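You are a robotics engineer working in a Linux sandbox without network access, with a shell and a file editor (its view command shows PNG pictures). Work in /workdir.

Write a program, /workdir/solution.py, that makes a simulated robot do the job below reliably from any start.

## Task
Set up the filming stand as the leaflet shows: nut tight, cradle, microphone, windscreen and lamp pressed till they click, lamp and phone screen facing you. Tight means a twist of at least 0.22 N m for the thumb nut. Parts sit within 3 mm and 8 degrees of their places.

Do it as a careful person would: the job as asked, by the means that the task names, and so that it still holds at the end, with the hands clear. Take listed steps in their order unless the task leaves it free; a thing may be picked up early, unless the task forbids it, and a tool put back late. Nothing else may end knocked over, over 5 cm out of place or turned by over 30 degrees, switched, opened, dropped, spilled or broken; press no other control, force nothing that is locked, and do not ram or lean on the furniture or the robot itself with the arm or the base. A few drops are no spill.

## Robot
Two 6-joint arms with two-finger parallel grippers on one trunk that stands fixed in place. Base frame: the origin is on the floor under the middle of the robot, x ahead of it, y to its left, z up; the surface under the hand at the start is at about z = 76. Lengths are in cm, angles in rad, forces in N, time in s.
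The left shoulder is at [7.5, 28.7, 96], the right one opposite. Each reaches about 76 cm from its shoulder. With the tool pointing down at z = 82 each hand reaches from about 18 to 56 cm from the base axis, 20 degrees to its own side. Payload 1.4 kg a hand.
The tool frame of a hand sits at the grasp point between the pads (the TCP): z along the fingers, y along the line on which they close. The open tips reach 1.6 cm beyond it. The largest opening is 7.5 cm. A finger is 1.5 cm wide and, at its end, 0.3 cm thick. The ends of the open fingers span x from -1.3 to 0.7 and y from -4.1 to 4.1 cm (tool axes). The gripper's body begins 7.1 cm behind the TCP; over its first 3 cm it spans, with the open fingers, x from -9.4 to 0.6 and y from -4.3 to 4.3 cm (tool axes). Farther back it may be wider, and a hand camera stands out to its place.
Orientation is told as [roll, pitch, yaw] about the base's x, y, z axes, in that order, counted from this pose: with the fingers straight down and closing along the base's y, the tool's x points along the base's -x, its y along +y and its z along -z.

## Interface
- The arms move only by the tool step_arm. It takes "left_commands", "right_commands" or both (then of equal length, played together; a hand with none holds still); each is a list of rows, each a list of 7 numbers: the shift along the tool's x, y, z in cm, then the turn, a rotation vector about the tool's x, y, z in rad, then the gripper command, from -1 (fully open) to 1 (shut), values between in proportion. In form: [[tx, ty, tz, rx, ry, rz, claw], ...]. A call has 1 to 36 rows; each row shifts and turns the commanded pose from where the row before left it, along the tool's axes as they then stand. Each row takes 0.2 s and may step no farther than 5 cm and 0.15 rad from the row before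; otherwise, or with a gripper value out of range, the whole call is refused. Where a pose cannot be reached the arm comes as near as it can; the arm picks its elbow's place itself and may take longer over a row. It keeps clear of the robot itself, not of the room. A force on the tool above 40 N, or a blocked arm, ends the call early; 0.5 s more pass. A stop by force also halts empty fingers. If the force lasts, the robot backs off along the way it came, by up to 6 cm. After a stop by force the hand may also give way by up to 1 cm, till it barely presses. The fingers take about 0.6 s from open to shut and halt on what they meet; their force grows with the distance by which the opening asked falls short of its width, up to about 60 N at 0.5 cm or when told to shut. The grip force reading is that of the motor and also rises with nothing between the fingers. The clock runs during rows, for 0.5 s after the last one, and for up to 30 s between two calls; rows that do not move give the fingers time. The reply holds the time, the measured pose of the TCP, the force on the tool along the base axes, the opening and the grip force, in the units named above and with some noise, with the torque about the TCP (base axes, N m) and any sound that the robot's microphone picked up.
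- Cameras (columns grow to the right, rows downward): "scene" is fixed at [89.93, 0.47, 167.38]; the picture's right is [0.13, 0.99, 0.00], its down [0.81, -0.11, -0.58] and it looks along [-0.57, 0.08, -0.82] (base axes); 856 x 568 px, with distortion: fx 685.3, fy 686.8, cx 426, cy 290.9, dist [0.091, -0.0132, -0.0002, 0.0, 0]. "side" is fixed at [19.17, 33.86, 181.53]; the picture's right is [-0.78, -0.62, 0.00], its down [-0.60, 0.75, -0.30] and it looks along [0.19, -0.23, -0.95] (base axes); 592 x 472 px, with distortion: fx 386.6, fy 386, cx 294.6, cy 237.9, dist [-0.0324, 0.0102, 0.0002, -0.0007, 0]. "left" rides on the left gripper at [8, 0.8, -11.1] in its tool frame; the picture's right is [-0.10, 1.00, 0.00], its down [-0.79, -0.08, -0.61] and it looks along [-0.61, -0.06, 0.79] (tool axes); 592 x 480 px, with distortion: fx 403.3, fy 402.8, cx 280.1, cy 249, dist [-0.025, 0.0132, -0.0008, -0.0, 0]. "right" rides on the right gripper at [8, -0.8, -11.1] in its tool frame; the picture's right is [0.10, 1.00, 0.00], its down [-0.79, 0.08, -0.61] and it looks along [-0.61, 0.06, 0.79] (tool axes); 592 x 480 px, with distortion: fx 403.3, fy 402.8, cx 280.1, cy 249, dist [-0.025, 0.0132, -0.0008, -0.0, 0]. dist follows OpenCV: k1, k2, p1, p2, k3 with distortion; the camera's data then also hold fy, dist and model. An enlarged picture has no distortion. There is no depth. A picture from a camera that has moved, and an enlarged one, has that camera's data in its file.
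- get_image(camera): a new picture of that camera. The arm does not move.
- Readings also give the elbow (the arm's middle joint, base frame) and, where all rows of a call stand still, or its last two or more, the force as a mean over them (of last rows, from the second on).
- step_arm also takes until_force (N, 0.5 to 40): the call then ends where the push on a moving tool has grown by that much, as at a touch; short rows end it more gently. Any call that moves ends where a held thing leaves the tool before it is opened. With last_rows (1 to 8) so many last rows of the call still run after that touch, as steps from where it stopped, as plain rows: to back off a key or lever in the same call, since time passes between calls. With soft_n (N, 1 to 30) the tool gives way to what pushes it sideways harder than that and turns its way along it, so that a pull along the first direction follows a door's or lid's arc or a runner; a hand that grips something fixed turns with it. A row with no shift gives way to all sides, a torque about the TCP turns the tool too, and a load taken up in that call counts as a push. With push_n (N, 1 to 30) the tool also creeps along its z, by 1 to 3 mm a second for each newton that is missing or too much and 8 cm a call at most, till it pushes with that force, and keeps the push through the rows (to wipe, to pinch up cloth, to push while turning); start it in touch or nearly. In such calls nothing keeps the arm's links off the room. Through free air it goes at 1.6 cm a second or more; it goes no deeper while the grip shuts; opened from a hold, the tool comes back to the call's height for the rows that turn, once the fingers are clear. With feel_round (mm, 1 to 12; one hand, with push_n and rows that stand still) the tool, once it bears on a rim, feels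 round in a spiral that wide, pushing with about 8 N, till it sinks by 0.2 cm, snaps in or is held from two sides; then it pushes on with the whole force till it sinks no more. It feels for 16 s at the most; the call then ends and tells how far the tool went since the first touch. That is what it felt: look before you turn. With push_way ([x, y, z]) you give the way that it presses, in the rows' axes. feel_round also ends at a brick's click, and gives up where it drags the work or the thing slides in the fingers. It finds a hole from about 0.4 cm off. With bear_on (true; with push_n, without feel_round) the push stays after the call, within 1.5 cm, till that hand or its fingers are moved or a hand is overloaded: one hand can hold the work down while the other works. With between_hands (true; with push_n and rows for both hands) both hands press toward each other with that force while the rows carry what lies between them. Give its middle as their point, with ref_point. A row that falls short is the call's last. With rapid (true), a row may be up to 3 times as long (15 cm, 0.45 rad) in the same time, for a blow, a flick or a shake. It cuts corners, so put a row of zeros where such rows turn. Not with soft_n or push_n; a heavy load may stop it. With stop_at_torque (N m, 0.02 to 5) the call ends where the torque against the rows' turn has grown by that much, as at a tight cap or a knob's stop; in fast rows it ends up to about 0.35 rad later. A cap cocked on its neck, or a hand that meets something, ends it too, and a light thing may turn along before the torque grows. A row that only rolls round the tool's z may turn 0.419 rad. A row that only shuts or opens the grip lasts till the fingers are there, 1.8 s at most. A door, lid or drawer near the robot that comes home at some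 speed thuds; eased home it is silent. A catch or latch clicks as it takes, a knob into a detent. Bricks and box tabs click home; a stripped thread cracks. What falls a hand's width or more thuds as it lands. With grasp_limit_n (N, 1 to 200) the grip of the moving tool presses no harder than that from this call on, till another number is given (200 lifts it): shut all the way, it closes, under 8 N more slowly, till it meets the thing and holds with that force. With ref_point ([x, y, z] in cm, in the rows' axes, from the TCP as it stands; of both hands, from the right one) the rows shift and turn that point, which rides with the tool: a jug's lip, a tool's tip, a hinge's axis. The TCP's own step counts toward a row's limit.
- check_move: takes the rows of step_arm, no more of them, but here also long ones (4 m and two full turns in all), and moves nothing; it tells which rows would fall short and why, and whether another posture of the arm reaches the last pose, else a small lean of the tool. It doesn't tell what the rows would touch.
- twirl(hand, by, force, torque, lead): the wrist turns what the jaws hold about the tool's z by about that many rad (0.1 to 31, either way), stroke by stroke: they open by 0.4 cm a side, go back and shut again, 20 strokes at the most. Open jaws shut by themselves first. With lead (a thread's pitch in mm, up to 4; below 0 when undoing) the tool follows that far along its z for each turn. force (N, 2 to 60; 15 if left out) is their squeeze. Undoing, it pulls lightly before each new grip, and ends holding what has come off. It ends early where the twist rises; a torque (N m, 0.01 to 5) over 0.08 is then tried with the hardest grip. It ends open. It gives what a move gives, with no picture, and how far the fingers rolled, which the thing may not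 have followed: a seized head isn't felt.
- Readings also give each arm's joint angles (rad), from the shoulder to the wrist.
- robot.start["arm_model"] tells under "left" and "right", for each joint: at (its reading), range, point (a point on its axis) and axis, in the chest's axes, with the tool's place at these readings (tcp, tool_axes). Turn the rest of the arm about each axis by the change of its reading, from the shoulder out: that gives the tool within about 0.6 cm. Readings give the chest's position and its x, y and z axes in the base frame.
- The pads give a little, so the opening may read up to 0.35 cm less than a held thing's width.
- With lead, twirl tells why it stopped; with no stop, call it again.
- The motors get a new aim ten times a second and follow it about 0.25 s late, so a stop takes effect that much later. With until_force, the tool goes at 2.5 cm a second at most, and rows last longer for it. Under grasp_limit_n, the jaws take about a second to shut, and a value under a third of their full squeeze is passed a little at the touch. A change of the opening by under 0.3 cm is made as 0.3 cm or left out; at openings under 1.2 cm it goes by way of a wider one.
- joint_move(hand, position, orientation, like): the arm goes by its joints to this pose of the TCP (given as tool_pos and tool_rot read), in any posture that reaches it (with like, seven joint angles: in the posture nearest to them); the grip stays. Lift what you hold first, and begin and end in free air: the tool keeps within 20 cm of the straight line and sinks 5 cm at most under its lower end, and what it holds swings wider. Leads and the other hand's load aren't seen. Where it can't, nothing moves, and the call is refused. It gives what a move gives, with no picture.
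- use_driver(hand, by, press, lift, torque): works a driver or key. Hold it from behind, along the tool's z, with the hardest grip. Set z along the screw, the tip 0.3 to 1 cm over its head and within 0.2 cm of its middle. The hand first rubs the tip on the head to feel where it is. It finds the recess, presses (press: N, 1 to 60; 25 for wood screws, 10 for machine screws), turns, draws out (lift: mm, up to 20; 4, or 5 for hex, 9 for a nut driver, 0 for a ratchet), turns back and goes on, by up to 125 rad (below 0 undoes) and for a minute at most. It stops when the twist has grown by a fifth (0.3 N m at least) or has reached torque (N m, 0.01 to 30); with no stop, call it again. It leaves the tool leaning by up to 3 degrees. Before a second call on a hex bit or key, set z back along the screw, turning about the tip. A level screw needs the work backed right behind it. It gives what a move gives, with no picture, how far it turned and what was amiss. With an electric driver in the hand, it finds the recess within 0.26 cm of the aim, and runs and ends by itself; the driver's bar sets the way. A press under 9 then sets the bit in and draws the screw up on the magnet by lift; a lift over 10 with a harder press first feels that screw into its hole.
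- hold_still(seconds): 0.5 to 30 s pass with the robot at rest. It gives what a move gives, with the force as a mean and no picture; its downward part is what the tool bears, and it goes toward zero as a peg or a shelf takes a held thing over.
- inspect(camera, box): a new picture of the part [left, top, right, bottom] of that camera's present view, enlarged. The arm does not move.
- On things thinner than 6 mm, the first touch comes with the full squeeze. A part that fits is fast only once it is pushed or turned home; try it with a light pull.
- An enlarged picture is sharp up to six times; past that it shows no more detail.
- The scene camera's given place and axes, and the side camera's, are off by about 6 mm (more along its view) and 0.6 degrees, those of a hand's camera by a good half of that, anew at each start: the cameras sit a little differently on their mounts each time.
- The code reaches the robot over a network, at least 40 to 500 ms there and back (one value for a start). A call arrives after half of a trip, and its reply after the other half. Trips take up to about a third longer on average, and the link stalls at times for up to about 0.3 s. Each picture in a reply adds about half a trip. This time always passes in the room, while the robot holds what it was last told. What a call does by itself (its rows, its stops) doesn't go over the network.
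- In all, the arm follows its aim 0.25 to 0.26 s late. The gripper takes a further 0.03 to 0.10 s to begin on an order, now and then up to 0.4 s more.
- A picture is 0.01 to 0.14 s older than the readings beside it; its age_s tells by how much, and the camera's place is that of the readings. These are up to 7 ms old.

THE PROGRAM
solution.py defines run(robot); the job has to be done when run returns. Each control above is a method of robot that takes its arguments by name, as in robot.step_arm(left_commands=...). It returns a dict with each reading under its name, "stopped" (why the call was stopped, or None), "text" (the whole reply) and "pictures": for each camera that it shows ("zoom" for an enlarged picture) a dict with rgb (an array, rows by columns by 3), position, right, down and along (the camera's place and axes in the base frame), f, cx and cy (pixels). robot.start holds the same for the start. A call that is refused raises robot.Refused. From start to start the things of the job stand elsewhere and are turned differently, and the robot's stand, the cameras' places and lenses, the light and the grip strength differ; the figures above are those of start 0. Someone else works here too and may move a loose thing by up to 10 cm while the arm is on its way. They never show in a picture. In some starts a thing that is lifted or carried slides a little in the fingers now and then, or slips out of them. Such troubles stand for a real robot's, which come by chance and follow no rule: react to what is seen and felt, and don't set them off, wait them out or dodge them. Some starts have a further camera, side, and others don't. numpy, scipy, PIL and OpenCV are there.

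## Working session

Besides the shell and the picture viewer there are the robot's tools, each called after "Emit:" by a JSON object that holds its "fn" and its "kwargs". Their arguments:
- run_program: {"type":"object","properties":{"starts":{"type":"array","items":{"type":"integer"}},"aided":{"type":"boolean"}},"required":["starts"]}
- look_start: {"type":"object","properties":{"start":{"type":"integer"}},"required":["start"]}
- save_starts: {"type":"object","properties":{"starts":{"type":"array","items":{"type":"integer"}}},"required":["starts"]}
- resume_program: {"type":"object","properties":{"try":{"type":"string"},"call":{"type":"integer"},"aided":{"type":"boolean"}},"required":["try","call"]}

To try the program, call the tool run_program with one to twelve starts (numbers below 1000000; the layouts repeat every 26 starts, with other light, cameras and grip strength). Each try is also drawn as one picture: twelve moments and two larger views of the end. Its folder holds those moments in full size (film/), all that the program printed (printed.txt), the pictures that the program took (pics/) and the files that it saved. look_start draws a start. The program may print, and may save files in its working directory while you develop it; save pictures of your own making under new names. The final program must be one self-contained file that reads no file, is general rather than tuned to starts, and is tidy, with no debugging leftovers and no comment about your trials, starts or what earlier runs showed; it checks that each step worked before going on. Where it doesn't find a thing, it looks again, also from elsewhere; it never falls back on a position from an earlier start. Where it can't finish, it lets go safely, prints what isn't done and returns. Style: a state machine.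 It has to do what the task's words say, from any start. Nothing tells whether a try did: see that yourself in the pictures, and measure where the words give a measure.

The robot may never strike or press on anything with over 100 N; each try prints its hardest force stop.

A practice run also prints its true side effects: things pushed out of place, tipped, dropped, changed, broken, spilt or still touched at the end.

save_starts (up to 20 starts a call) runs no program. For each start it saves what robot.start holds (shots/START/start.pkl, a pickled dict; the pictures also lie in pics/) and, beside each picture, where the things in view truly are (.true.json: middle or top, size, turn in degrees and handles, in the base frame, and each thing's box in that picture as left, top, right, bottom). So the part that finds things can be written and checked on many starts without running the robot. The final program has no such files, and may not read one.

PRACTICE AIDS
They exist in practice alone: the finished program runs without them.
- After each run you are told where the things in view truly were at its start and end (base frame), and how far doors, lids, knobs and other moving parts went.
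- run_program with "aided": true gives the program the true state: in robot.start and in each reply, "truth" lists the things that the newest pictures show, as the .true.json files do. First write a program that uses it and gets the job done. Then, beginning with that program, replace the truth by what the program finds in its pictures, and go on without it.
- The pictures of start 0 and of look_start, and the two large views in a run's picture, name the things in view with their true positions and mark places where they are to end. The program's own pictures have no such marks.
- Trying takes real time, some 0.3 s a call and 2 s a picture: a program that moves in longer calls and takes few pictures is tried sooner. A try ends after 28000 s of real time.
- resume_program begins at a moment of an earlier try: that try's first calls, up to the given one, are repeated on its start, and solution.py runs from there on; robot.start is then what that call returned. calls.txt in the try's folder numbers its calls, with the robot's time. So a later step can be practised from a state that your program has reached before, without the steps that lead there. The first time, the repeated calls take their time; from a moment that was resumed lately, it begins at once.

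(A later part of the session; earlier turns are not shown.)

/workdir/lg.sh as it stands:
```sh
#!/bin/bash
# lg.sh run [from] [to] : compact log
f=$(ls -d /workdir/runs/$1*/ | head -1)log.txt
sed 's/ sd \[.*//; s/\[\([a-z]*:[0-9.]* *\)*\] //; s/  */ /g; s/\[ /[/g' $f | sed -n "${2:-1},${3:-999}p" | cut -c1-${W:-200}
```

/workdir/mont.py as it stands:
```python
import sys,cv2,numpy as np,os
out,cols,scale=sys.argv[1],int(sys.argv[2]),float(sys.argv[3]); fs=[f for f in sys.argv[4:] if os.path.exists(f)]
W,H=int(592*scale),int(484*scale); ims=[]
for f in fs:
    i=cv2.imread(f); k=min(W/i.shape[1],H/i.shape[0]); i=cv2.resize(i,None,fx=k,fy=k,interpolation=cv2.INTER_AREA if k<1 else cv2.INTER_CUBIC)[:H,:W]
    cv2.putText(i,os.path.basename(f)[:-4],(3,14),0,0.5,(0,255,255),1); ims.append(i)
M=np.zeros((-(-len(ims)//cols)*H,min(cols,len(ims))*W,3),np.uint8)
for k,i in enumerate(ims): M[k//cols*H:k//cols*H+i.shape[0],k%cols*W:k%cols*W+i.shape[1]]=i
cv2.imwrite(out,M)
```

View /workdir/runs/031_start19/film.png

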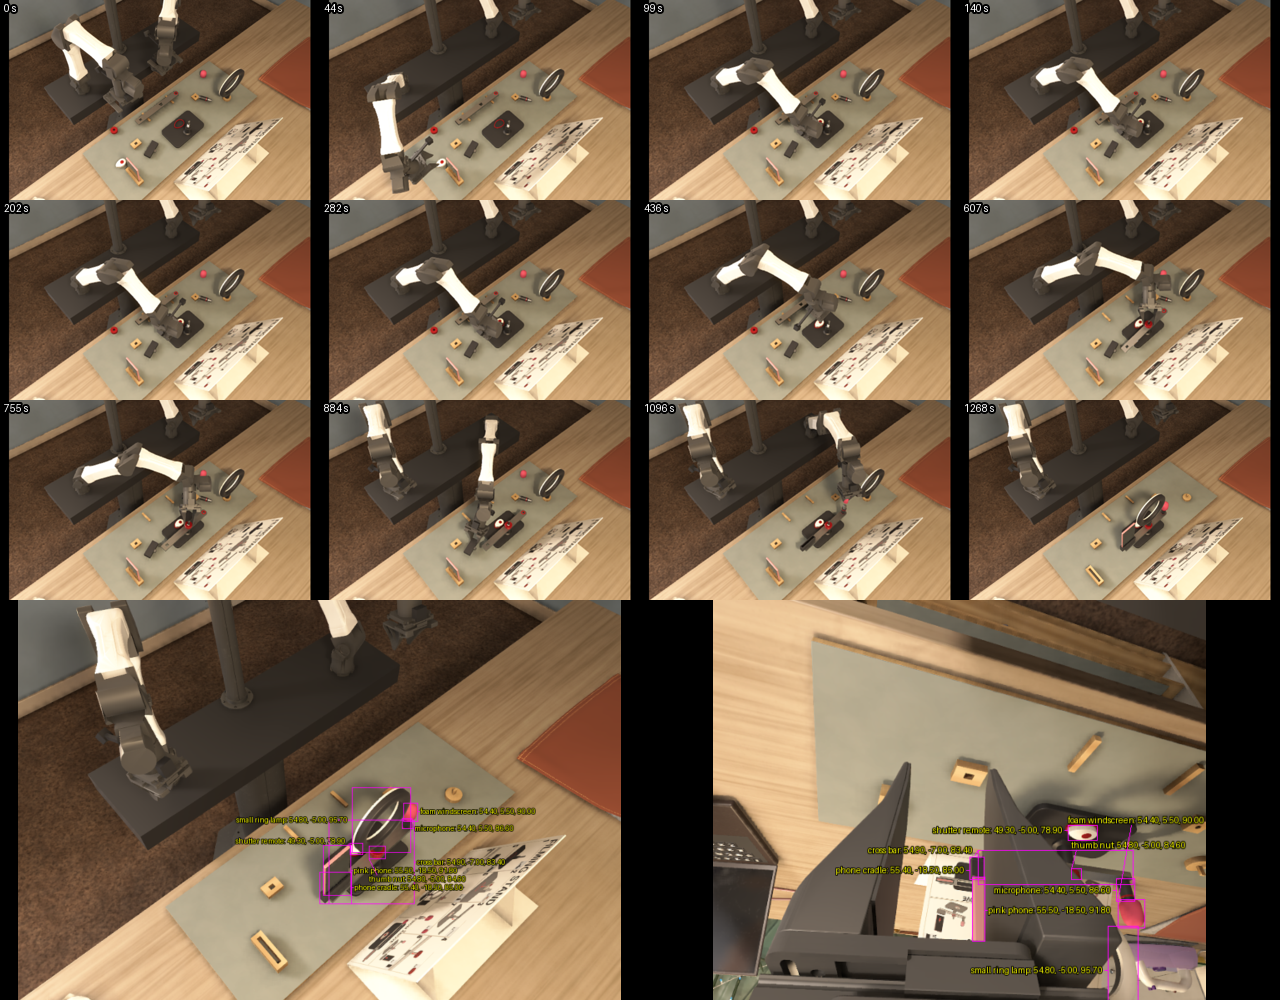

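```bash
cd /workdir && n=$(grep -n "lamp plan" runs/031_start17/log.txt | head -1 | cut -d: -f1); W=170 ./lg.sh 031_start17 $n $((n+110))
```

```text
== 549 lamp plan clock 1061 real 2129 cpu 117 mem 316
 route L2.5[-1.2 -3.5 17.1] [53.7 36.2 94.8] h-18 l79 > [54.3 6.2 102.9] h-18 l80 cost 4.1
== 549 lamp pick clock 1061 real 2130 cpu 118 mem 316
 554 see lamp 0.65 togrip [-3.2 -22. -55. ]mm [0.3 1.7 -1.5]
 555 settle True in 1 err [-0.5 0. 1.3] 0.5deg margin 0.60
 556 see lamp 0.72 togrip [-2. -0.2 -29.5]mm [0. -0.5 -0.5]
 558 settle True in 2 err [0.3 0.2 0.6] 0.6deg margin 0.65
 559 see lamp 0.63 togrip [-0.5 -0.1 -0.2]mm [0. 0.3 -0.6]
 559 settle True in 0 err [0. 0.4 0.4] 0.6deg margin 0.65
 560 grip left 0.0 50 -> 2.33 47.2
 561 push rows 3 F [-2.2 -0.5 -0.9] M [0.02 0.1 0.09] w 2.33 off [-7.3 301.8 -79.7]
 564 see lamp 0.57 inhand 
== 564 lamp plan clock 1092 real 2177 cpu 120 mem 316
 route L2.5[-1.5 -3.8 16.9] [54. 36.2 100.1] h-17 l81 > [54. 5.9 102.7] h-16 l78 cost 3.7
== 564 lamp seat clock 1092 real 2177 cpu 120 mem 316
 567 see lamp 0.47 inhand [-2.4 -0. 0.4]mm [-0.1 1.2 -0.4] toseat [-7.3 1. 53.6]mm [-0.3 1.9 -0. ]
 570 settle False in 3 err [0.8 -0.7 1.6] 0.7deg margin 1.00
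 572 see lamp 0.54 inhand [-0.3 0.1 -0. ]mm [0.1 0.1 -0. ] toseat [1.3 -0.8 25.2]mm [-0.4 -0.2 -0.4]
 574 settle False in 2 err [1.3 -0.8 1.2] 0.6deg margin 1.00
 575 push rows 7 F [0.1 0.2 1.9] M [0.05 0.12 0.01] w 2.3 off [8.6 -4.4 25.3]
 576 push rows 20 F [-1.8 -0.1 2.8] M [0.11 0.13 0.02] w 2.3 off [-0.9 -1.2 24.5]
 577 push rows 20 F [-0.5 0.9 3.6] M [0.05 0.06 -0.01] w 2.28 off [0.1 -1.7 24. ]
 578 push rows 2 F [-0.5 1. -1.3] M [-0.02 0. 0. ] w 2.28 off [0.1 -0.6 26. ]
 580 see lamp 0.52 inhand [-0.8 -0.9 -0.1]mm [-0.4 0.3 -0.1] toseat [-1.3 -1.9 25.2]mm [-0.9 0.3 -0. ]
 583 settle False in 3 err [1.7 -0.6 0.8] 0.6deg margin 1.01
 585 see lamp 0.54 inhand [-0.4 -0.2 0. ]mm [-0.1 0.1 -0.2] toseat [0.6 -1.1 24.8]mm [-0.7 0. -0.1]
 587 settle False in 2 err [0.8 -1. 0.8] 0.7deg margin 1.01
 588 push rows 7 F [-0.6 0.8 0.6] M [0.04 0.09 0. ] w 2.28 off [9.2 -5.1 24.4]
 589 push rows 20 F [-1.5 0.7 0.5] M [0.02 -0.03 0.01] w 2.28 off [0.8 -0.6 23.8]
 590 push rows 20 F [-1.8 1.2 2.3] M [0.06 -0.01 0.04] w 2.28 off [0.9 -0.9 23.1]
 591 push rows 2 F [0. 1.1 -1.5] M [-0.05 -0.02 -0.03] w 2.28 off [1.7 -2.7 25.2]
 593 see lamp 0.54 inhand [-0.5 0.1 -0.2]mm [0.1 0.2 -0.1] toseat [1.5 -2.7 24.8]mm [-0.2 -0.2 -0.4]
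 596 settle False in 3 err [1.1 -0.9 0.7] 0.2deg margin 1.00
 598 see lamp 0.55 inhand [-0.4 0. 0. ]mm [0. 0.1 -0.1] toseat [0.7 -1.3 25.3]mm [-0.1 -0. -0.2]
 600 settle False in 2 err [-0.4 0.7 1.2] 0.3deg margin 1.01
 601 push rows 6 F [-1.3 0.3 1.9] M [0.13 0.15 0.03] w 2.28 off [8.4 -4.4 24.5]
 602 push rows 20 F [-3.1 0.9 1.6] M [0.09 0.12 0.06] w 2.28 off [-0. 0.1 24.1]
 603 push rows 20 F [-1.9 0.8 4.1] M [0.09 0.03 0.05] w 2.28 off [-0.3 -1. 23. ]
 604 push rows 2 F [-2.2 1.3 0.1] M [-0.04 0.01 0. ] w 2.28 off [0.3 -1.7 24.7]
 606 see lamp 0.55 inhand [-0.4 0.3 -0.1]mm [0.2 0.2 -0.1] toseat [0.1 -1.5 24.6]mm [0. -0.1 -0.3]
 609 settle False in 3 err [1.1 -1.3 0.1] 0.4deg margin 0.99
 611 see lamp 0.54 inhand [-0.2 0. -0. ]mm [0. 0.1 -0.1] toseat [0.6 -1.5 24.5]mm [0. -0.2 -0.3]
 613 settle False in 2 err [0.6 -1.5 0.6] 0.4deg margin 0.99
 614 push rows 7 F [-1.2 0.6 2.1] M [0.13 0.18 -0.03] w 2.28 off [9.6 -3. 24.5]
 615 push rows 20 F [-0.9 0.1 1.2] M [0.05 0.06 0.01] w 2.28 off [0.1 -0.7 23.9]
 616 push rows 20 F [-1.8 0.4 4.9] M [0.19 0.1 0.04] w 2.28 off [-0.1 -0.1 22.9]
 617 push rows 2 F [-1.6 0.6 0.7] M [-0.01 0.05 -0.04] w 2.28 off [1. -1.9 24.5]
 619 see lamp 0.55 inhand [-0.5 0.2 -0.1]mm [0.1 0.2 -0.2] toseat [0.5 -1.9 24.1]mm [-0.1 -0.1 -0.4]
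 620 settle True in 1 err [-0.3 -0.4 0.4] 0.3deg margin 0.99
 622 see lamp 0.54 inhand [-0.1 0. -0. ]mm [0. 0.1 -0. ] toseat [-0.3 -0.7 24.8]mm [0.1 0.1 -0.1]
 623 settle True in 1 err [-0.1 -0.6 0.9] 0.1deg margin 0.99
 624 push rows 7 F [0. -0.1 2.5] M [0.07 0.11 -0.02] w 2.28 off [9.3 -2.5 24.2]
 625 push rows 20 F [-2.3 1.6 1.6] M [0.12 0.12 0.04] w 2.28 off [-0.2 0.1 23.7]
 626 push rows 20 F [-2.3 1.1 3.7] M [0.04 -0.03 0.01] w 2.28 off [-0.2 -1.5 22.7]
 627 push rows 2 F [-2. 1.3 0.3] M [0.01 0.02 0. ] w 2.28 off [0.3 -2.5 23.9]
 629 see lamp 0.54 inhand [-0.3 -0.2 -0.1]mm [-0. 0.2 -0.1] toseat [0.1 -3.1 23.8]mm [-0.5 -0. -0.3]
 !! SETBACK it does not go into its place
== 629 lamp recover clock 1210 real 2517 cpu 136 mem 316
 630 grip left 0.0 50 -> 2.28 43.9
== 631 lamp plan clock 1215 real 2527 cpu 136 mem 316
 route L2.5[-1.6 -3.8 16.8] [53.7 6. 106.6] h-15 l80 > [53.8 5.9 102.6] h-15 l81 cost 5.3
== 631 lamp seat clock 1215 real 2527 cpu 137 mem 316
 634 see lamp 0.53 inhand [0.1 -0.8 -0.1]mm [-0.4 0.1 0.2] toseat [-3.9 0.7 45.8]mm [0. 1.1 0.2]
 637 settle True in 3 err [-0.5 0.5 0.5] 0.2deg margin 0.98
 639 see lamp 0.55 inhand [-0.5 -0.1 0. ]mm [-0.1 0.1 -0.4] toseat [-1.4 0.4 24.6]mm [-0.1 -0. -0.4]
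 641 settle False in 2 err [0.5 -0.5 0.1] 0.6deg margin 0.98
 642 push rows 7 F [0.3 1. 2. ] M [0.05 0.09 0. ] w 2.28 off [8.8 -4.1 24. ]
 643 push rows 20 F [-1.7 0.8 1.8] M [0.08 0.17 0.06] w 2.28 off [-0.8 -0.4 23.5]
 644 push rows 20 F [-2. 1.1 3.8] M [0.04 -0.01 0.02] w 2.28 off [-0.2 -0.7 22.6]
 645 push rows 2 F [0.5 -0.5 0.9] M [0.04 0.07 -0.04] w 2.28 off [0.8 -1. 24. ]
 647 see lamp 0.54 inhand [-0.5 -1.1 -0.1]mm [-0.5 0.2 -0.2] toseat [-0.2 -2. 23.2]mm [-0.6 -0.1 -0.2]
 649 settle True in 2 err [-0.2 -0.3 -0.3] 0.4deg margin 0.98
 651 see lamp 0.55 inhand [-0.1 -0.4 -0. ]mm [-0.2 0. -0.1] toseat [-0.4 -0.7 23.7]mm [-0.5 -0.1 -0.3]
 652 settle True in 1 err [0.1 0.5 0.2] 0.5deg margin 0.98
 653 push rows 6 F [-0.3 0.1 1.1] M [0.08 0.14 -0.02] w 2.28 off [7.8 -3.6 23.2]
 654 push rows 20 F [-1.7 0.9 0.8] M [-0.02 0.03 0.05] w 2.28 off [0.4 -1.4 22.8]
 655 push rows 20 F [-3.4 1.4 4. ] M [0.12 0.14 0.04] w 2.28 off [-0.7 -1.4 22.2]
 656 push rows 2 F [-1.7 1.4 0.9] M [-0.01 0.03 -0.01] w 2.28 off [1.4 0.2 23.8]
 658 see lamp 0.52 inhand [-0.3 -0.8 -0.1]mm [-0.4 0.1 -0.3] toseat [0.9 -0.7 23.3]mm [-0.4 -0.2 -0.5]
 660 settle True in 2 err [-0.7 0.2 0. ] 0.5deg margin 0.99
 662 see lamp 0.53 inhand [0.2 -0.2 -0.1]mm [-0.1 -0.1 0.1] toseat [-0.2 -0. 24.1]mm [-0.3 0. -0.2]
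 662 settle True in 0 err [-0.2 -0. 0.1] 0.3deg margin 0.99
 663 push rows 7 F [-0.4 0.2 2.6] M [0.06 0.15 -0.01] w 2.28 off [7.3 -3. 22.8]
 664 push rows 20 F [-2.9 0.4 1.1] M [0.06 0.07 -0.01] w 2.28 off [-0.5 -0.2 22.5]
 665 push rows 20 F [-2.6 1.6 4.2] M [0.19 0.18 0.07] w 2.26 off [-1.2 0.3 21.8]
 666 push rows 2 F [-0.7 1.5 0.9] M [-0.02 0.02 -0.07] w 2.26 off [-0.2 0.7 23.2]
 668 see lamp 0.53 inhand [-0.3 -1. -0.1]mm [-0.5 0.2 -0.2] toseat [-1. -0.4 22.6]mm [-0.3 0.1 -0.2]
 671 settle False in 3 err [0.5 -0.7 0.2] 0.8deg margin 0.99
 673 see lamp 0.52 inhand [-0.4 -0.1 -0. ]mm [-0.1 0.1 -0.3] toseat [-0.4 -0.7 24.3]mm [-0.7 -0.1 -0.4]
 675 settle True in 2 err [-0.4 0.1 -0.2] 0.6deg margin 0.98
 676 push rows 7 F [-0.1 0.9 2.1] M [0.03 0.17 -0.02] w 2.26 off [8.3 -3.3 22.8]
 677 push rows 20 F [-1.7 1.5 2. ] M [0.01 0.18 0.05] w 2.26 off [-0.1 -0.2 22.8]
 678 push rows 20 F [-3.2 0.6 4.6] M [0.18 0.21 0.06] w 2.26 off [-1.1 0.8 21.6]
 679 push rows 2 F [0. 0.2 0.4] M [0.03 0.03 -0.03] w 2.26 off [-0.5 -1.1 22.9]
 681 see lamp 0.52 inhand [-0.3 -0.8 -0.1]mm [-0.3 0.1 -0.2] toseat [-0.8 -2.3 22.8]mm [-0.7 -0.1 -0.3]
 682 settle True in 1 err [0.2 0.2 -0.8] 0.6deg margin 0.98
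 684 see lamp 0.51 inhand [-0.2 -0.1 -0. ]mm [-0. 0.1 0. ] toseat [-0.1 0.4 23.2]mm [0.1 -0.3 -0.5]
 684 settle True in 0 err [-0.1 0.4 -0.8] 0.6deg margin 0.98
 685 push rows 6 F [-0.6 -0.1 1.6] M [0.04 -0.03 -0.04] w 2.26 off [8.3 -3.5 22.8]
 686 push rows 20 F [-3.6 1.9 1.2] M [0.08 0.2 0.08] w 2.26 off [-0.6 0.3 22.6]
 687 push rows 20 F [-2.3 1.5 3.9] M [0.21 0.31 0.1 ] w 2.26 off [-1.5 0.3 21.8]
 688 push rows 2 F [-2.8 0.9 -0.5] M [0.02 0.13 0.02] w 2.26 off [0.9 0.7 23.3]
 690 see lamp 0.51 inhand [-0.3 -3.3 -0.1]mm [-1.6 0.2 -0.1] toseat [1.2 -3.1 23.1]mm [-1.5 0. -0.3]
 !! SETBACK it does not go into its place
== 690 lamp recover clock 1320 real 2840 cpu 152 mem 316
 691 grip left 0.0 50 -> 2.26 43.2
== 692 lamp plan clock 1325 real 2851 cpu 152 mem 316
 route L2.5[-1.6 -4.2 16.6] [53.9 5.7 106.9] h-13 l81 > [53.8 5.6 102.3] h-13 l81 cost 6.8
== 692 lamp seat clock 1325 real 2851 cpu 152 mem 316
 695 see lamp 0.50 inhand [-0.2 -1.3 -0.1]mm [-0.6 0.1 -0.1] toseat [-2.4 1.1 48.6]mm [-0.4 0.4 -0.2]
 698 settle False in 3 err [0.7 0.8 0.1] 0.6deg margin 1.01
```

View /workdir/runs/031_start17/film.png

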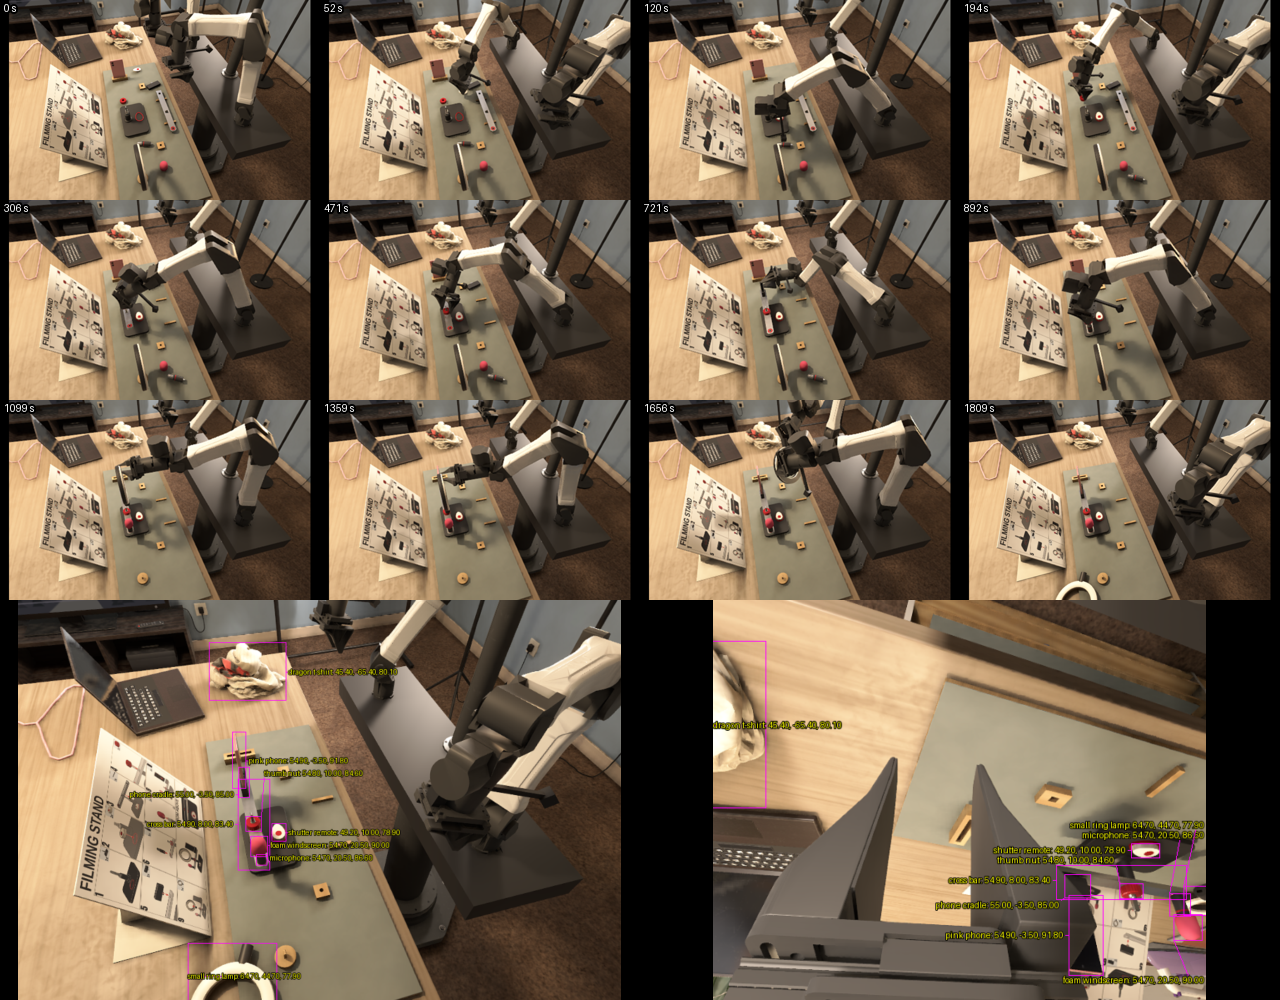

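```bash
cd /workdir && ls runs/031_start17/ov | sed -n '/056/,/059/p' | tr '\n' ' '; python3 mont.py v/m.png 3 0.75 runs/031_start17/ov/0567_* runs/031_start17/ov/0580_* runs/031_start17/ov/0690_*; ls runs/031_start17/film
```

```text
0564_left.jpg 0564_scene.jpg 0567_left.jpg 0567_scene.jpg 0572_left.jpg 0572_scene.jpg 0580_left.jpg 0580_scene.jpg 0585_left.jpg 0585_scene.jpg 0593_left.jpg 00_0s.png
01_52s.png
02_120s.png
03_194s.png
04_306s.png
05_471s.png
06_721s.png
07_892s.png
08_1099s.png
09_1359s.png
10_1656s.png
11_1809s.png
```

View /workdir/v/m.png

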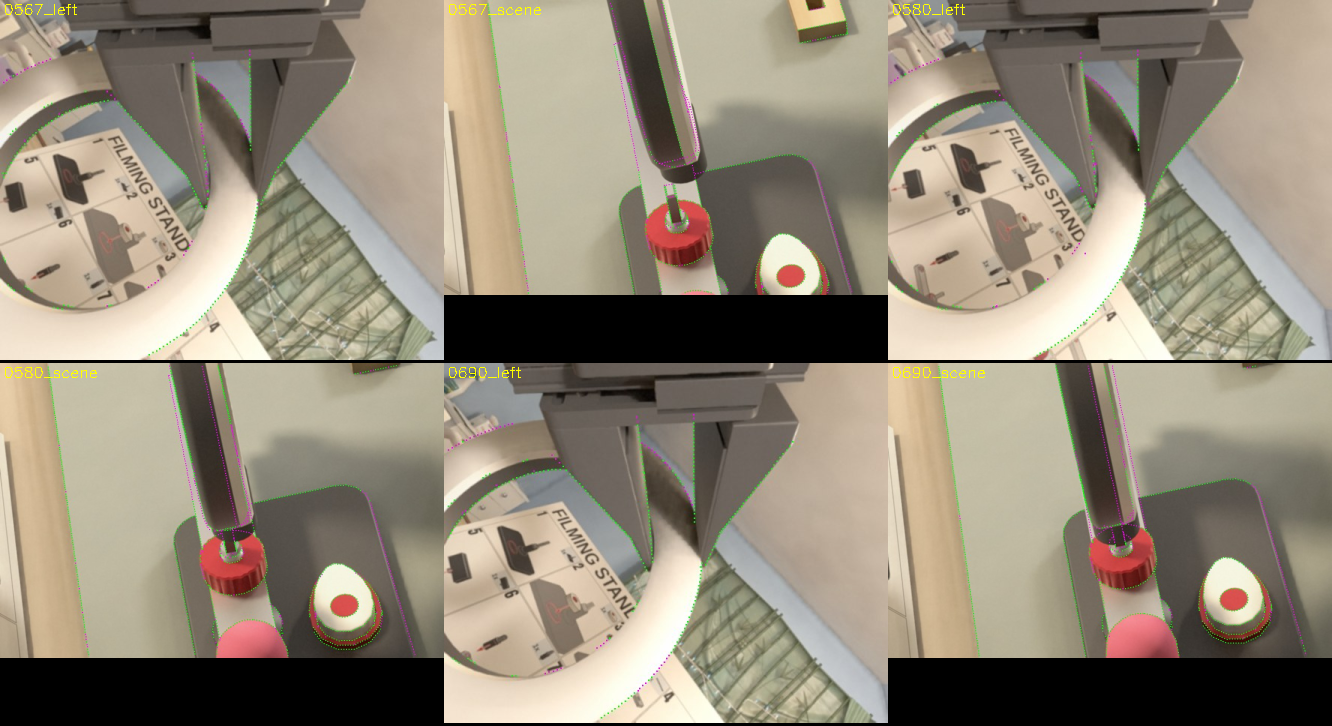

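```bash
cd /workdir && n=$(grep -n "lamp plan" runs/031_start9/log.txt | head -1 | cut -d: -f1); W=150 ./lg.sh 031_start9 $n 3000 | grep -v "settle\|push rows 20\|push rows 2 " | head -130
```

```text
== 503 lamp plan clock 934 real 1918 cpu 108 mem 391
 route L2.5[-1.2 -3.5 17.1] [51.9 32.5 94.7] h-16 l80 > [53.5 2.6 102.8] h-16 l80 cost 4.1
== 503 lamp pick clock 934 real 1920 cpu 109 mem 391
 508 see lamp 0.67 togrip [-2.7 -14.1 -57.7]mm [-0.2 1. -1. ]
 511 see lamp 0.76 togrip [-1.8 -0.7 -28.2]mm [0.4 -0.1 0.1]
 513 see lamp 0.64 togrip [0.4 -0.3 -1.5]mm [-0. -0. 0.1]
 516 grip left 0.0 50 -> 2.35 45.1
 517 push rows 3 F [-3.3 -0.8 -0.2] M [-0.09 0.02 0.25] w 2.35 off [-6.6 300.6 -79.5]
 520 see lamp 0.58 inhand 
== 520 lamp plan clock 965 real 1967 cpu 111 mem 391
 route L2.5[-1.5 -3.7 16.9] [52. 32.3 99.9] h-17 l81 > [53.3 2.5 102.6] h-14 l81 cost 3.8
== 520 lamp seat clock 965 real 1967 cpu 111 mem 391
 523 see lamp 0.66 inhand [0.8 -0.2 -0.2]mm [-0. -0.1 0.8] toseat [-3.5 -1.5 49.3]mm [-0.2 0.7 1.3]
 528 see lamp 0.54 inhand [-0.5 0.3 0.1]mm [0.1 0.2 -0.3] toseat [-1.7 0.3 25.3]mm [0.1 0. -0.4]
 531 push rows 6 F [-0.7 0.6 2.4] M [0.11 0.18 0.05] w 2.32 off [7.1 -3.9 22.4]
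 536 see lamp 0.58 inhand [2.6 -3. -0.8]mm [-0.9 -0.4 -1.4] toseat [-7.6 -5.3 -0.5]mm [-0.6 1.4 0.3]
 542 see lamp 0.49 inhand [0. 0.2 -0. ]mm [0.1 -0. -0.6] toseat [0.2 0.7 21.7]mm [-0.2 -0.6 -1.2]
 545 push rows 7 F [-0.2 1.1 1.2] M [0.11 0.12 -0.01] w 2.3 off [6.4 -4.1 20.2]
 550 see lamp 0.58 inhand [-0.4 -0.5 -0.1]mm [-0.2 0.4 0.5] toseat [-3. -1.9 20.4]mm [-0.4 0.6 1.1]
 555 see lamp 0.52 inhand [-0.2 0.1 0.1]mm [0. 0. -0.4] toseat [-0.7 0.9 23.3]mm [0.6 -0.1 -0.5]
 558 push rows 6 F [-1.2 0.1 1.5] M [0.17 0.16 -0.03] w 2.27 off [8.5 -2.5 21.5]
 563 see lamp 0.54 inhand [-0.4 -0.3 -0.1]mm [-0.1 0.2 -0.1] toseat [-1. -1.1 22. ]mm [-0.1 -0. -0.3]
 568 see lamp 0.52 inhand [-0.4 -0.1 -0. ]mm [-0. 0.1 -0.2] toseat [-1.6 -1.3 22.6]mm [-0.1 -0. -0.7]
 571 push rows 6 F [-1.1 1. 2.8] M [0.15 0.14 -0.05] w 2.27 off [7.5 -3.6 21.9]
 576 see lamp 0.53 inhand [-0.6 0.1 -0. ]mm [0.1 0.3 -0.2] toseat [-0.6 -0.7 22.4]mm [-0.1 -0. -0.1]
 579 see lamp 0.55 inhand [0. -0.1 -0. ]mm [-0. 0. 0.] toseat [0. 0.4 24.4]mm [0.3 -0.1 0.1]
 580 push rows 6 F [0.4 0.9 2.1] M [0.16 0.15 0.03] w 2.27 off [7. -3.5 22.4]
 585 see lamp 0.53 inhand [-0.3 -0. -0.1]mm [0. 0.1 -0.2] toseat [-1.2 -0.1 22.7]mm [-0.1 -0.2 -0.6]
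 !! SETBACK it does not go into its place
== 585 lamp recover clock 1076 real 2292 cpu 127 mem 391
 586 grip left 0.0 50 -> 2.27 41.3
== 587 lamp plan clock 1081 real 2302 cpu 127 mem 391
 route L2.5[-1.6 -3.7 16.9] [52.8 2.6 106.6] h-13 l81 > [53.1 2.4 102.6] h-12 l81 cost 5.3
== 587 lamp seat clock 1081 real 2303 cpu 127 mem 391
 590 see lamp 0.63 inhand [-0.1 -1.9 -0.1]mm [-0.9 0.2 0.4] toseat [-6.6 1.2 46.2]mm [-0.3 1.4 0.5]
 593 see lamp 0.55 inhand [0.2 -0. -0. ]mm [0. -0.1 -0.1] toseat [0.4 -0.2 23.8]mm [0.3 -0.2 -0.1]
 594 push rows 6 F [-0.2 0.5 1.6] M [0.14 0.08 0.01] w 2.27 off [8.4 -4.4 22.9]
 599 see lamp 0.53 inhand [-0.3 -0.2 -0. ]mm [-0.1 0. -0.4] toseat [0.9 -0.9 22.8]mm [-0.2 -0.6 -0.4]
 604 see lamp 0.53 inhand [-0.4 0.1 0. ]mm [0. 0.2 -0.1] toseat [-0.1 0.5 24.8]mm [-0.3 -0.3 -0.3]
 605 push rows 7 F [-0.2 0.5 -0.1] M [0.1 0.07 -0.04] w 2.27 off [6.7 -3.8 22.9]
 610 see lamp 0.54 inhand [0.1 -0.3 -0.1]mm [-0.1 -0. -0.1] toseat [1.1 -1.8 22.8]mm [-0.5 -0.5 -0. ]
 613 see lamp 0.53 inhand [-0.2 -0.2 -0. ]mm [-0.1 0.1 -0. ] toseat [0.2 -0. 24.4]mm [-0.3 -0.5 0.1]
 614 push rows 7 F [-0.1 1. 1. ] M [0.06 0.06 -0.02] w 2.27 off [8.9 -3.3 22.8]
 619 see lamp 0.60 inhand [-0.1 0.1 -0.1]mm [0.1 0.3 0.4] toseat [-2.4 0.1 22.7]mm [-0.2 0.4 1.2]
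 624 see lamp 0.53 inhand [-0.1 0.3 0. ]mm [0.1 -0.1 -0.5] toseat [1.5 -0.8 24.9]mm [0.2 -0.5 -0.3]
 627 push rows 6 F [-0.9 -0.4 2. ] M [0.1 0.22 -0.01] w 2.27 off [7.4 -2. 22.7]
 632 see lamp 0.60 inhand [-0.4 -1. -0.2]mm [-0.4 0.3 0.2] toseat [-1.2 -0.9 22.8]mm [-0.6 0.4 1. ]
 637 see lamp 0.52 inhand [-0.1 0.4 0.1]mm [0.2 -0.1 -0.5] toseat [2.6 0.4 24.5]mm [0.2 -0.5 -0.6]
 640 push rows 6 F [1. 0.5 2.3] M [0.13 0.1 -0.02] w 2.27 off [8.1 -4.8 22.9]
 645 see lamp 0.52 inhand [-0.2 -0.9 -0.2]mm [-0.3 0. -0.3] toseat [1.6 -3.2 22.8]mm [-0.8 -0.6 -0.5]
 !! SETBACK it does not go into its place
== 645 lamp recover clock 1179 real 2593 cpu 143 mem 391
 646 grip left 0.0 50 -> 2.27 40.3
== 647 lamp plan clock 1184 real 2604 cpu 143 mem 391
 route L2.5[-1.7 -3.8 16.9] [53.1 2.5 106.7] h-11 l82 > [53.1 2.4 102.6] h-11 l82 cost 6.8
== 647 lamp seat clock 1184 real 2604 cpu 143 mem 391
 650 see lamp 0.61 inhand [-0.5 0.8 0. ]mm [0.4 0.3 0.1] toseat [-4.1 4.5 46.6]mm [1.1 1.2 0.5]
 655 see lamp 0.51 inhand [-0.5 -0.1 -0.1]mm [-0. 0.1 -0.4] toseat [-0.1 -0.6 24.6]mm [-0.2 0.1 -0.7]
 658 push rows 7 F [-0.7 0.1 1.4] M [0.09 0.16 0. ] w 2.24 off [7.4 -4.8 23.1]
 663 see lamp 0.59 inhand [0.7 -1.4 -0.3]mm [-0.5 -0.1 0.6] toseat [-1.9 -2.3 22.8]mm [-0.9 0.2 1.3]
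 668 see lamp 0.51 inhand [0. 0.8 0.2]mm [0.3 -0. -0.5] toseat [1.7 -0.1 25.7]mm [0.3 -0.5 -0.1]
 671 push rows 6 F [0.6 0.2 1.8] M [0.08 0.12 0. ] w 2.24 off [6.5 -3. 22.9]
 676 see lamp 0.59 inhand [-0.4 -1. -0.3]mm [-0.3 0.2 0.4] toseat [-4.1 -2.3 22.3]mm [-0.7 0.7 0.9]
 682 see lamp 0.58 inhand [-0. 0. -0.]mm [0. 0. -0.1] toseat [0.2 -0.6 23.5]mm [0.1 0.3 1.1]
 685 push rows 7 F [-0.9 -0.2 0.7] M [0. 0.09 0.06] w 2.24 off [8.2 -2.5 21.9]
 690 see lamp 0.55 inhand [-0.5 -0.1 -0.1]mm [-0. 0.3 0.1] toseat [-1.7 0.2 22.4]mm [-0.4 0.4 1.1]
 693 see lamp 0.54 inhand [-0.1 0. -0. ]mm [0. 0.1 0.1] toseat [-1.5 0.3 24.5]mm [0.1 0.3 1.2]
 696 push rows 7 F [0.2 -0.7 -0.3] M [-0.12 -0.13 -0.05] w 2.24 off [7.7 -2.7 21. ]
 701 see lamp 0.50 inhand [2.7 1.6 0.5]mm [0.6 -1.1 -0.8] toseat [7.6 2.7 22.6]mm [0.8 -2. -0.8]
 706 see lamp 0.59 inhand [-0.2 -0.8 -0.2]mm [-0.2 0.1 0.4] toseat [-3.2 -0.9 23. ]mm [-0.1 1. 0.5]
 708 push rows 6 F [-1.3 0. 1.6] M [0.16 0.14 0.03] w 2.24 off [7.7 -2.7 21.5]
 713 see lamp 0.51 inhand [-0.5 0.7 0.1]mm [0.3 0. -0.7] toseat [1.5 0.2 22.4]mm [0. -0.6 -0.8]
 !! SETBACK it does not go into its place
== 713 lamp recover clock 1291 real 2917 cpu 160 mem 391
 714 grip left 0.0 50 -> 2.24 39.5
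== 715 lamp plan clock 1297 real 2929 cpu 160 mem 391
 route L2.5[-1.7 -3.7 16.9] [53.1 2.6 106.8] h-11 l82 > [51.4 32.4 94.5] h-10 l82 cost 6.2
== 715 lamp seat clock 1297 real 2929 cpu 160 mem 391
 718 see lamp 0.62 inhand [0.4 0.7 -0.1]mm [0.4 -0.1 0.3] toseat [1.5 3.6 49.8]mm [0.2 0.4 0.9]
 724 see lamp 0.60 inhand [-0.1 2.9 0.1]mm [1.4 -0.1 -0.6] toseat [3.9 3.4 27.3]mm [1.6 -0.8 -1.2]
 727 push rows 7 F [0.3 -0.4 -1.2] M [-0.01 -0.06 -0.03] w 2.24 off [-1.4 1.6 9.7]
 728 push rows 5 F [-1.5 1.2 2.5] M [0.08 0.45 0.09] w 2.24 off [-0. -0.5 -1. ]
 731 see lamp 0.60 inhand [-0.9 0.2 -0. ]mm [0.2 0.3 -0.1] toseat [0.5 -0.2 0.2]mm [0. -0.1 -0.1]
== 731 lamp release clock 1318 real 2980 cpu 166 mem 391
 732 push rows 3 F [-2.6 -0.1 1.3] M [0.19 0.21 0.08] w 2.24 off [0.2 0.8 -0.2]
 736 see lamp 0.65 togrip [-10.9 -18.1 -51.9]mm [0.3 -0.5 -1.4]
== 736 lamp plan clock 1326 real 3000 cpu 167 mem 391
 route L2.5[-1.2 -3.5 17.1] [51.9 32.7 94.7] h-17 l80 > [53.5 2.6 102.8] h-16 l80 cost 4.1
== 736 lamp pick clock 1326 real 3000 cpu 168 mem 391
 740 see lamp 0.65 togrip [-11.4 -16.8 -56. ]mm [0.2 0.3 -0.4]
 743 see lamp 0.75 togrip [-2.1 0.1 -28.4]mm [0.1 -0.7 -0.1]
 745 see lamp 0.65 togrip [0.4 -0.3 -1. ]mm [-0.1 0. 0.2]
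 746 grip left 0.0 50 -> 2.46 46.0
 747 push rows 3 F [-2.4 -0.8 0. ] M [-0.08 -0.01 0.17] w 2.46 off [-6.7 300. -79.2]
 750 see lamp 0.55 inhand 
== 750 lamp plan clock 1344 real 3032 cpu 171 mem 391
 route L2.5[-1.3 -3.9 16.8] [52. 32.2 99.3] h-17 l79 > [53.5 2.2 102.5] h-13 l80 cost 3.7
== 750 lamp seat clock 1344 real 3033 cpu 171 mem 391
 753 see lamp 0.64 inhand [0.5 -1.1 -0.2]mm [-0.5 -0. 0.6] toseat [-6.6 1.8 43.9]mm [-0.1 1.2 0.9]
 758 see lamp 0.53 inhand [-0.5 0.1 0. ]mm [0. 0.2 -0. ] toseat [-2.9 0.8 23.8]mm [-0. 0.1 0.2]
 761 push rows 7 F [-0.7 0.9 1.7] M [0.09 0.16 0. ] w 2.43 off [5. -3. 22.2]
 765 see lamp 0.50 inhand [-2. -1. -0.5]mm [-0.4 0.6 0.5] toseat [-6. -0.1 5.9]mm [-0.2 1.1 0.6]
 771 see lamp 0.52 inhand [3.1 -0.7 -0. ]mm [-0.2 -0.7 -1.4] toseat [3.2 -0.8 23. ]mm [0.1 -1. -1.5]
 774 push rows 7 F [-0.8 1.1 1.7] M [0.17 0.09 -0.03] w 2.43 off [6. -6. 22.1]
 778 see lamp 0.52 inhand [1.3 -1.2 -0.4]mm [-0.3 -0.2 -1. ] toseat [-3. 0.8 3.1]mm [0.1 0.6 -0.8]
== 778 lamp press clock 1389 real 3151 cpu 181 mem 391
 779 push rows 3 F [-1. 0.2 6.8] M [0.16 0.33 0.02] w 2.4 off [-3.9 0.3 -1.2]
 780 push rows 3 F [-3. 2. 8.] M [0.23 0.11 0.03] w 2.4 off [-5.1 -0.7 -2.6]
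 781 push rows 3 F [1.2 -0.9 8.4] M [0.03 -0.15 -0.02] w 2.4 off [-6.3 0.6 -3.8]
 >> 782 heard: snap
 782 push rows 3 F [1.3 -0.5 11.3] M [0.12 -0.2 -0.05] w 2.4 off [-7.9 -0. -6.8]
 783 push rows 6 F [-4.6 2.7 -3.6] M [-0.26 -0.33 -0.13] w 2.4 off [-1.6 0.9 2.1]
== 783 lamp release clock 1399 real 3180 cpu 181 mem 391
 784 push rows 3 F [-2.4 0.9 -1.3] M [-0.15 -0.12 -0.04] w 2.4 off [-1.8 1.1 1.9]
 788 see lamp 0.62 toseat [-6.5 3.9 -1.9]mm [0.8 1.4 0.2]
 !! SETBACK it did not stay in its place
== 788 lamp recover clock 1403 real 3190 cpu 182 mem 391
== 788 lamp plan clock 1403 real 3190 cpu 182 mem 391
 route L2.5[-1.1 0.6 18.1] [53.4 6.9 103.6] h2 l88 > [53.6 6.7 103.8] h2 l90 cost 4.0
== 788 lamp pick clock 1403 real 3191 cpu 183 mem 391
 792 see lamp 0.57 toseat [0.8 0.3 0.8]mm [0.6 -0.2 -2.2]
 795 see lamp 0.65 toseat [0.7 0.3 0.8]mm [0.6 -0.2 -2.4]
 797 see lamp 0.70 toseat [0.6 0.2 0.6]mm [0.5 -0.2 -2.3]
 798 grip left 0.0 50 -> 2.21 45.0
 799 push rows 3 F [-2.7 2.4 -1.5] M [0.3 -0.21 -0.22] w 2.19 off [0.8 0.2 1.2]
== 799 lamp press clock 1425 real 3220 cpu 186 mem 391
 800 push rows 6 F [-0.1 -0.8 2.2] M [0.25 0.12 -0.01] w 2.19 off [0.6 0.2 0.6]
== 800 lamp release clock 1427 real 3226 cpu 186 mem 391
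 801 push rows 3 F [-0.1 1.9 2.7] M [0.31 0.15 -0.07] w 2.19 off [0.4 0.2 0.4]
 805 see lamp 0.47 toseat [-6.4 -6.4 -8.4]mm [-1.9 1.3 0.3]
```

View /workdir/runs/031_start9/film.png

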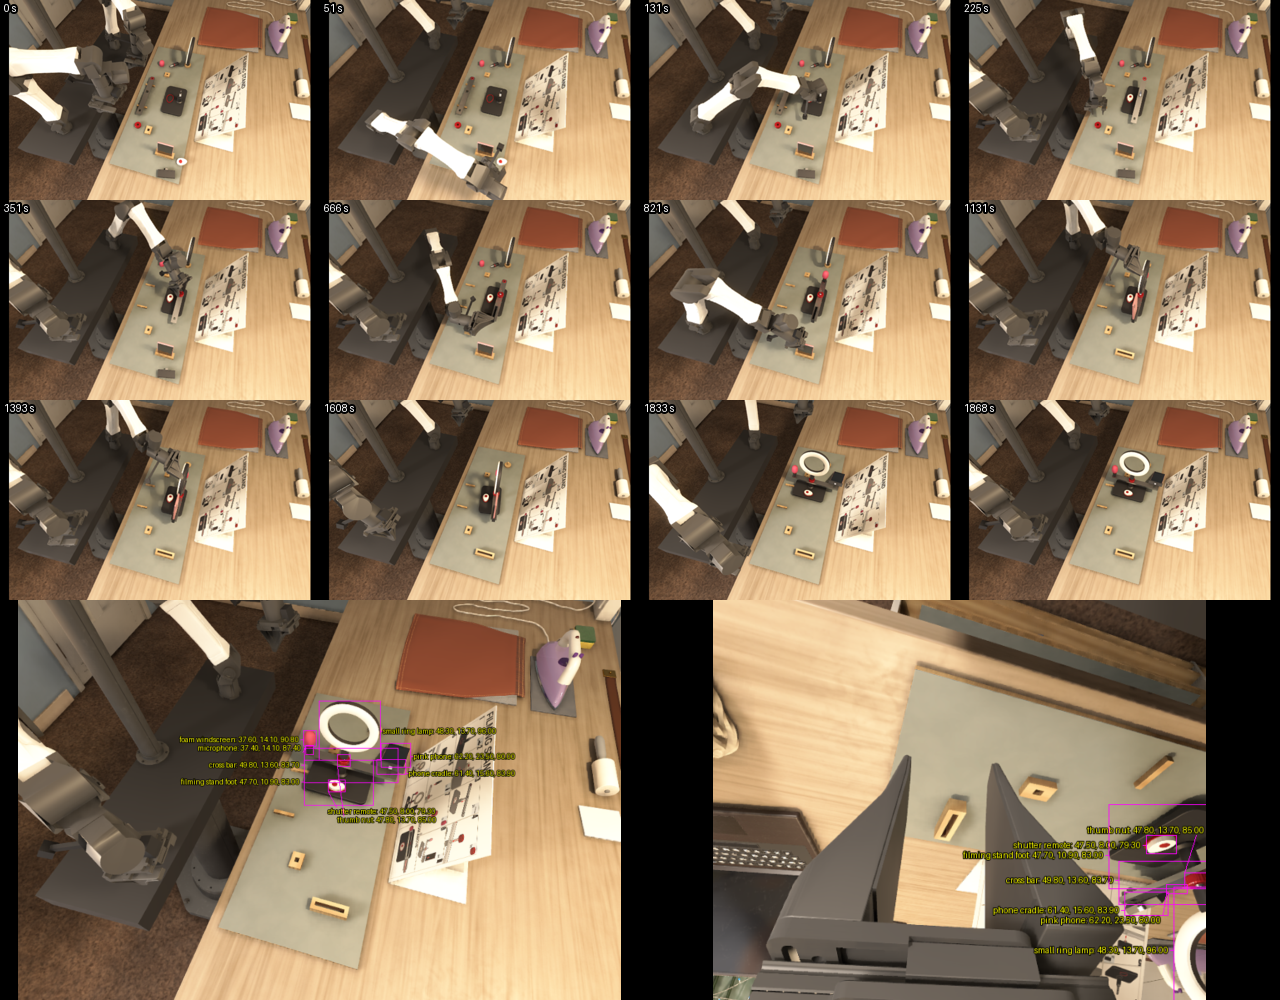

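```bash
cd /workdir && python3 mont.py v/m.png 3 0.75 runs/031_start9/ov/0590_scene.jpg runs/031_start9/ov/0593_scene.jpg runs/031_start9/ov/0778_scene.jpg runs/031_start9/ov/0788_* runs/031_start9/ov/0805_scene.jpg
```

```text
(no output)
```

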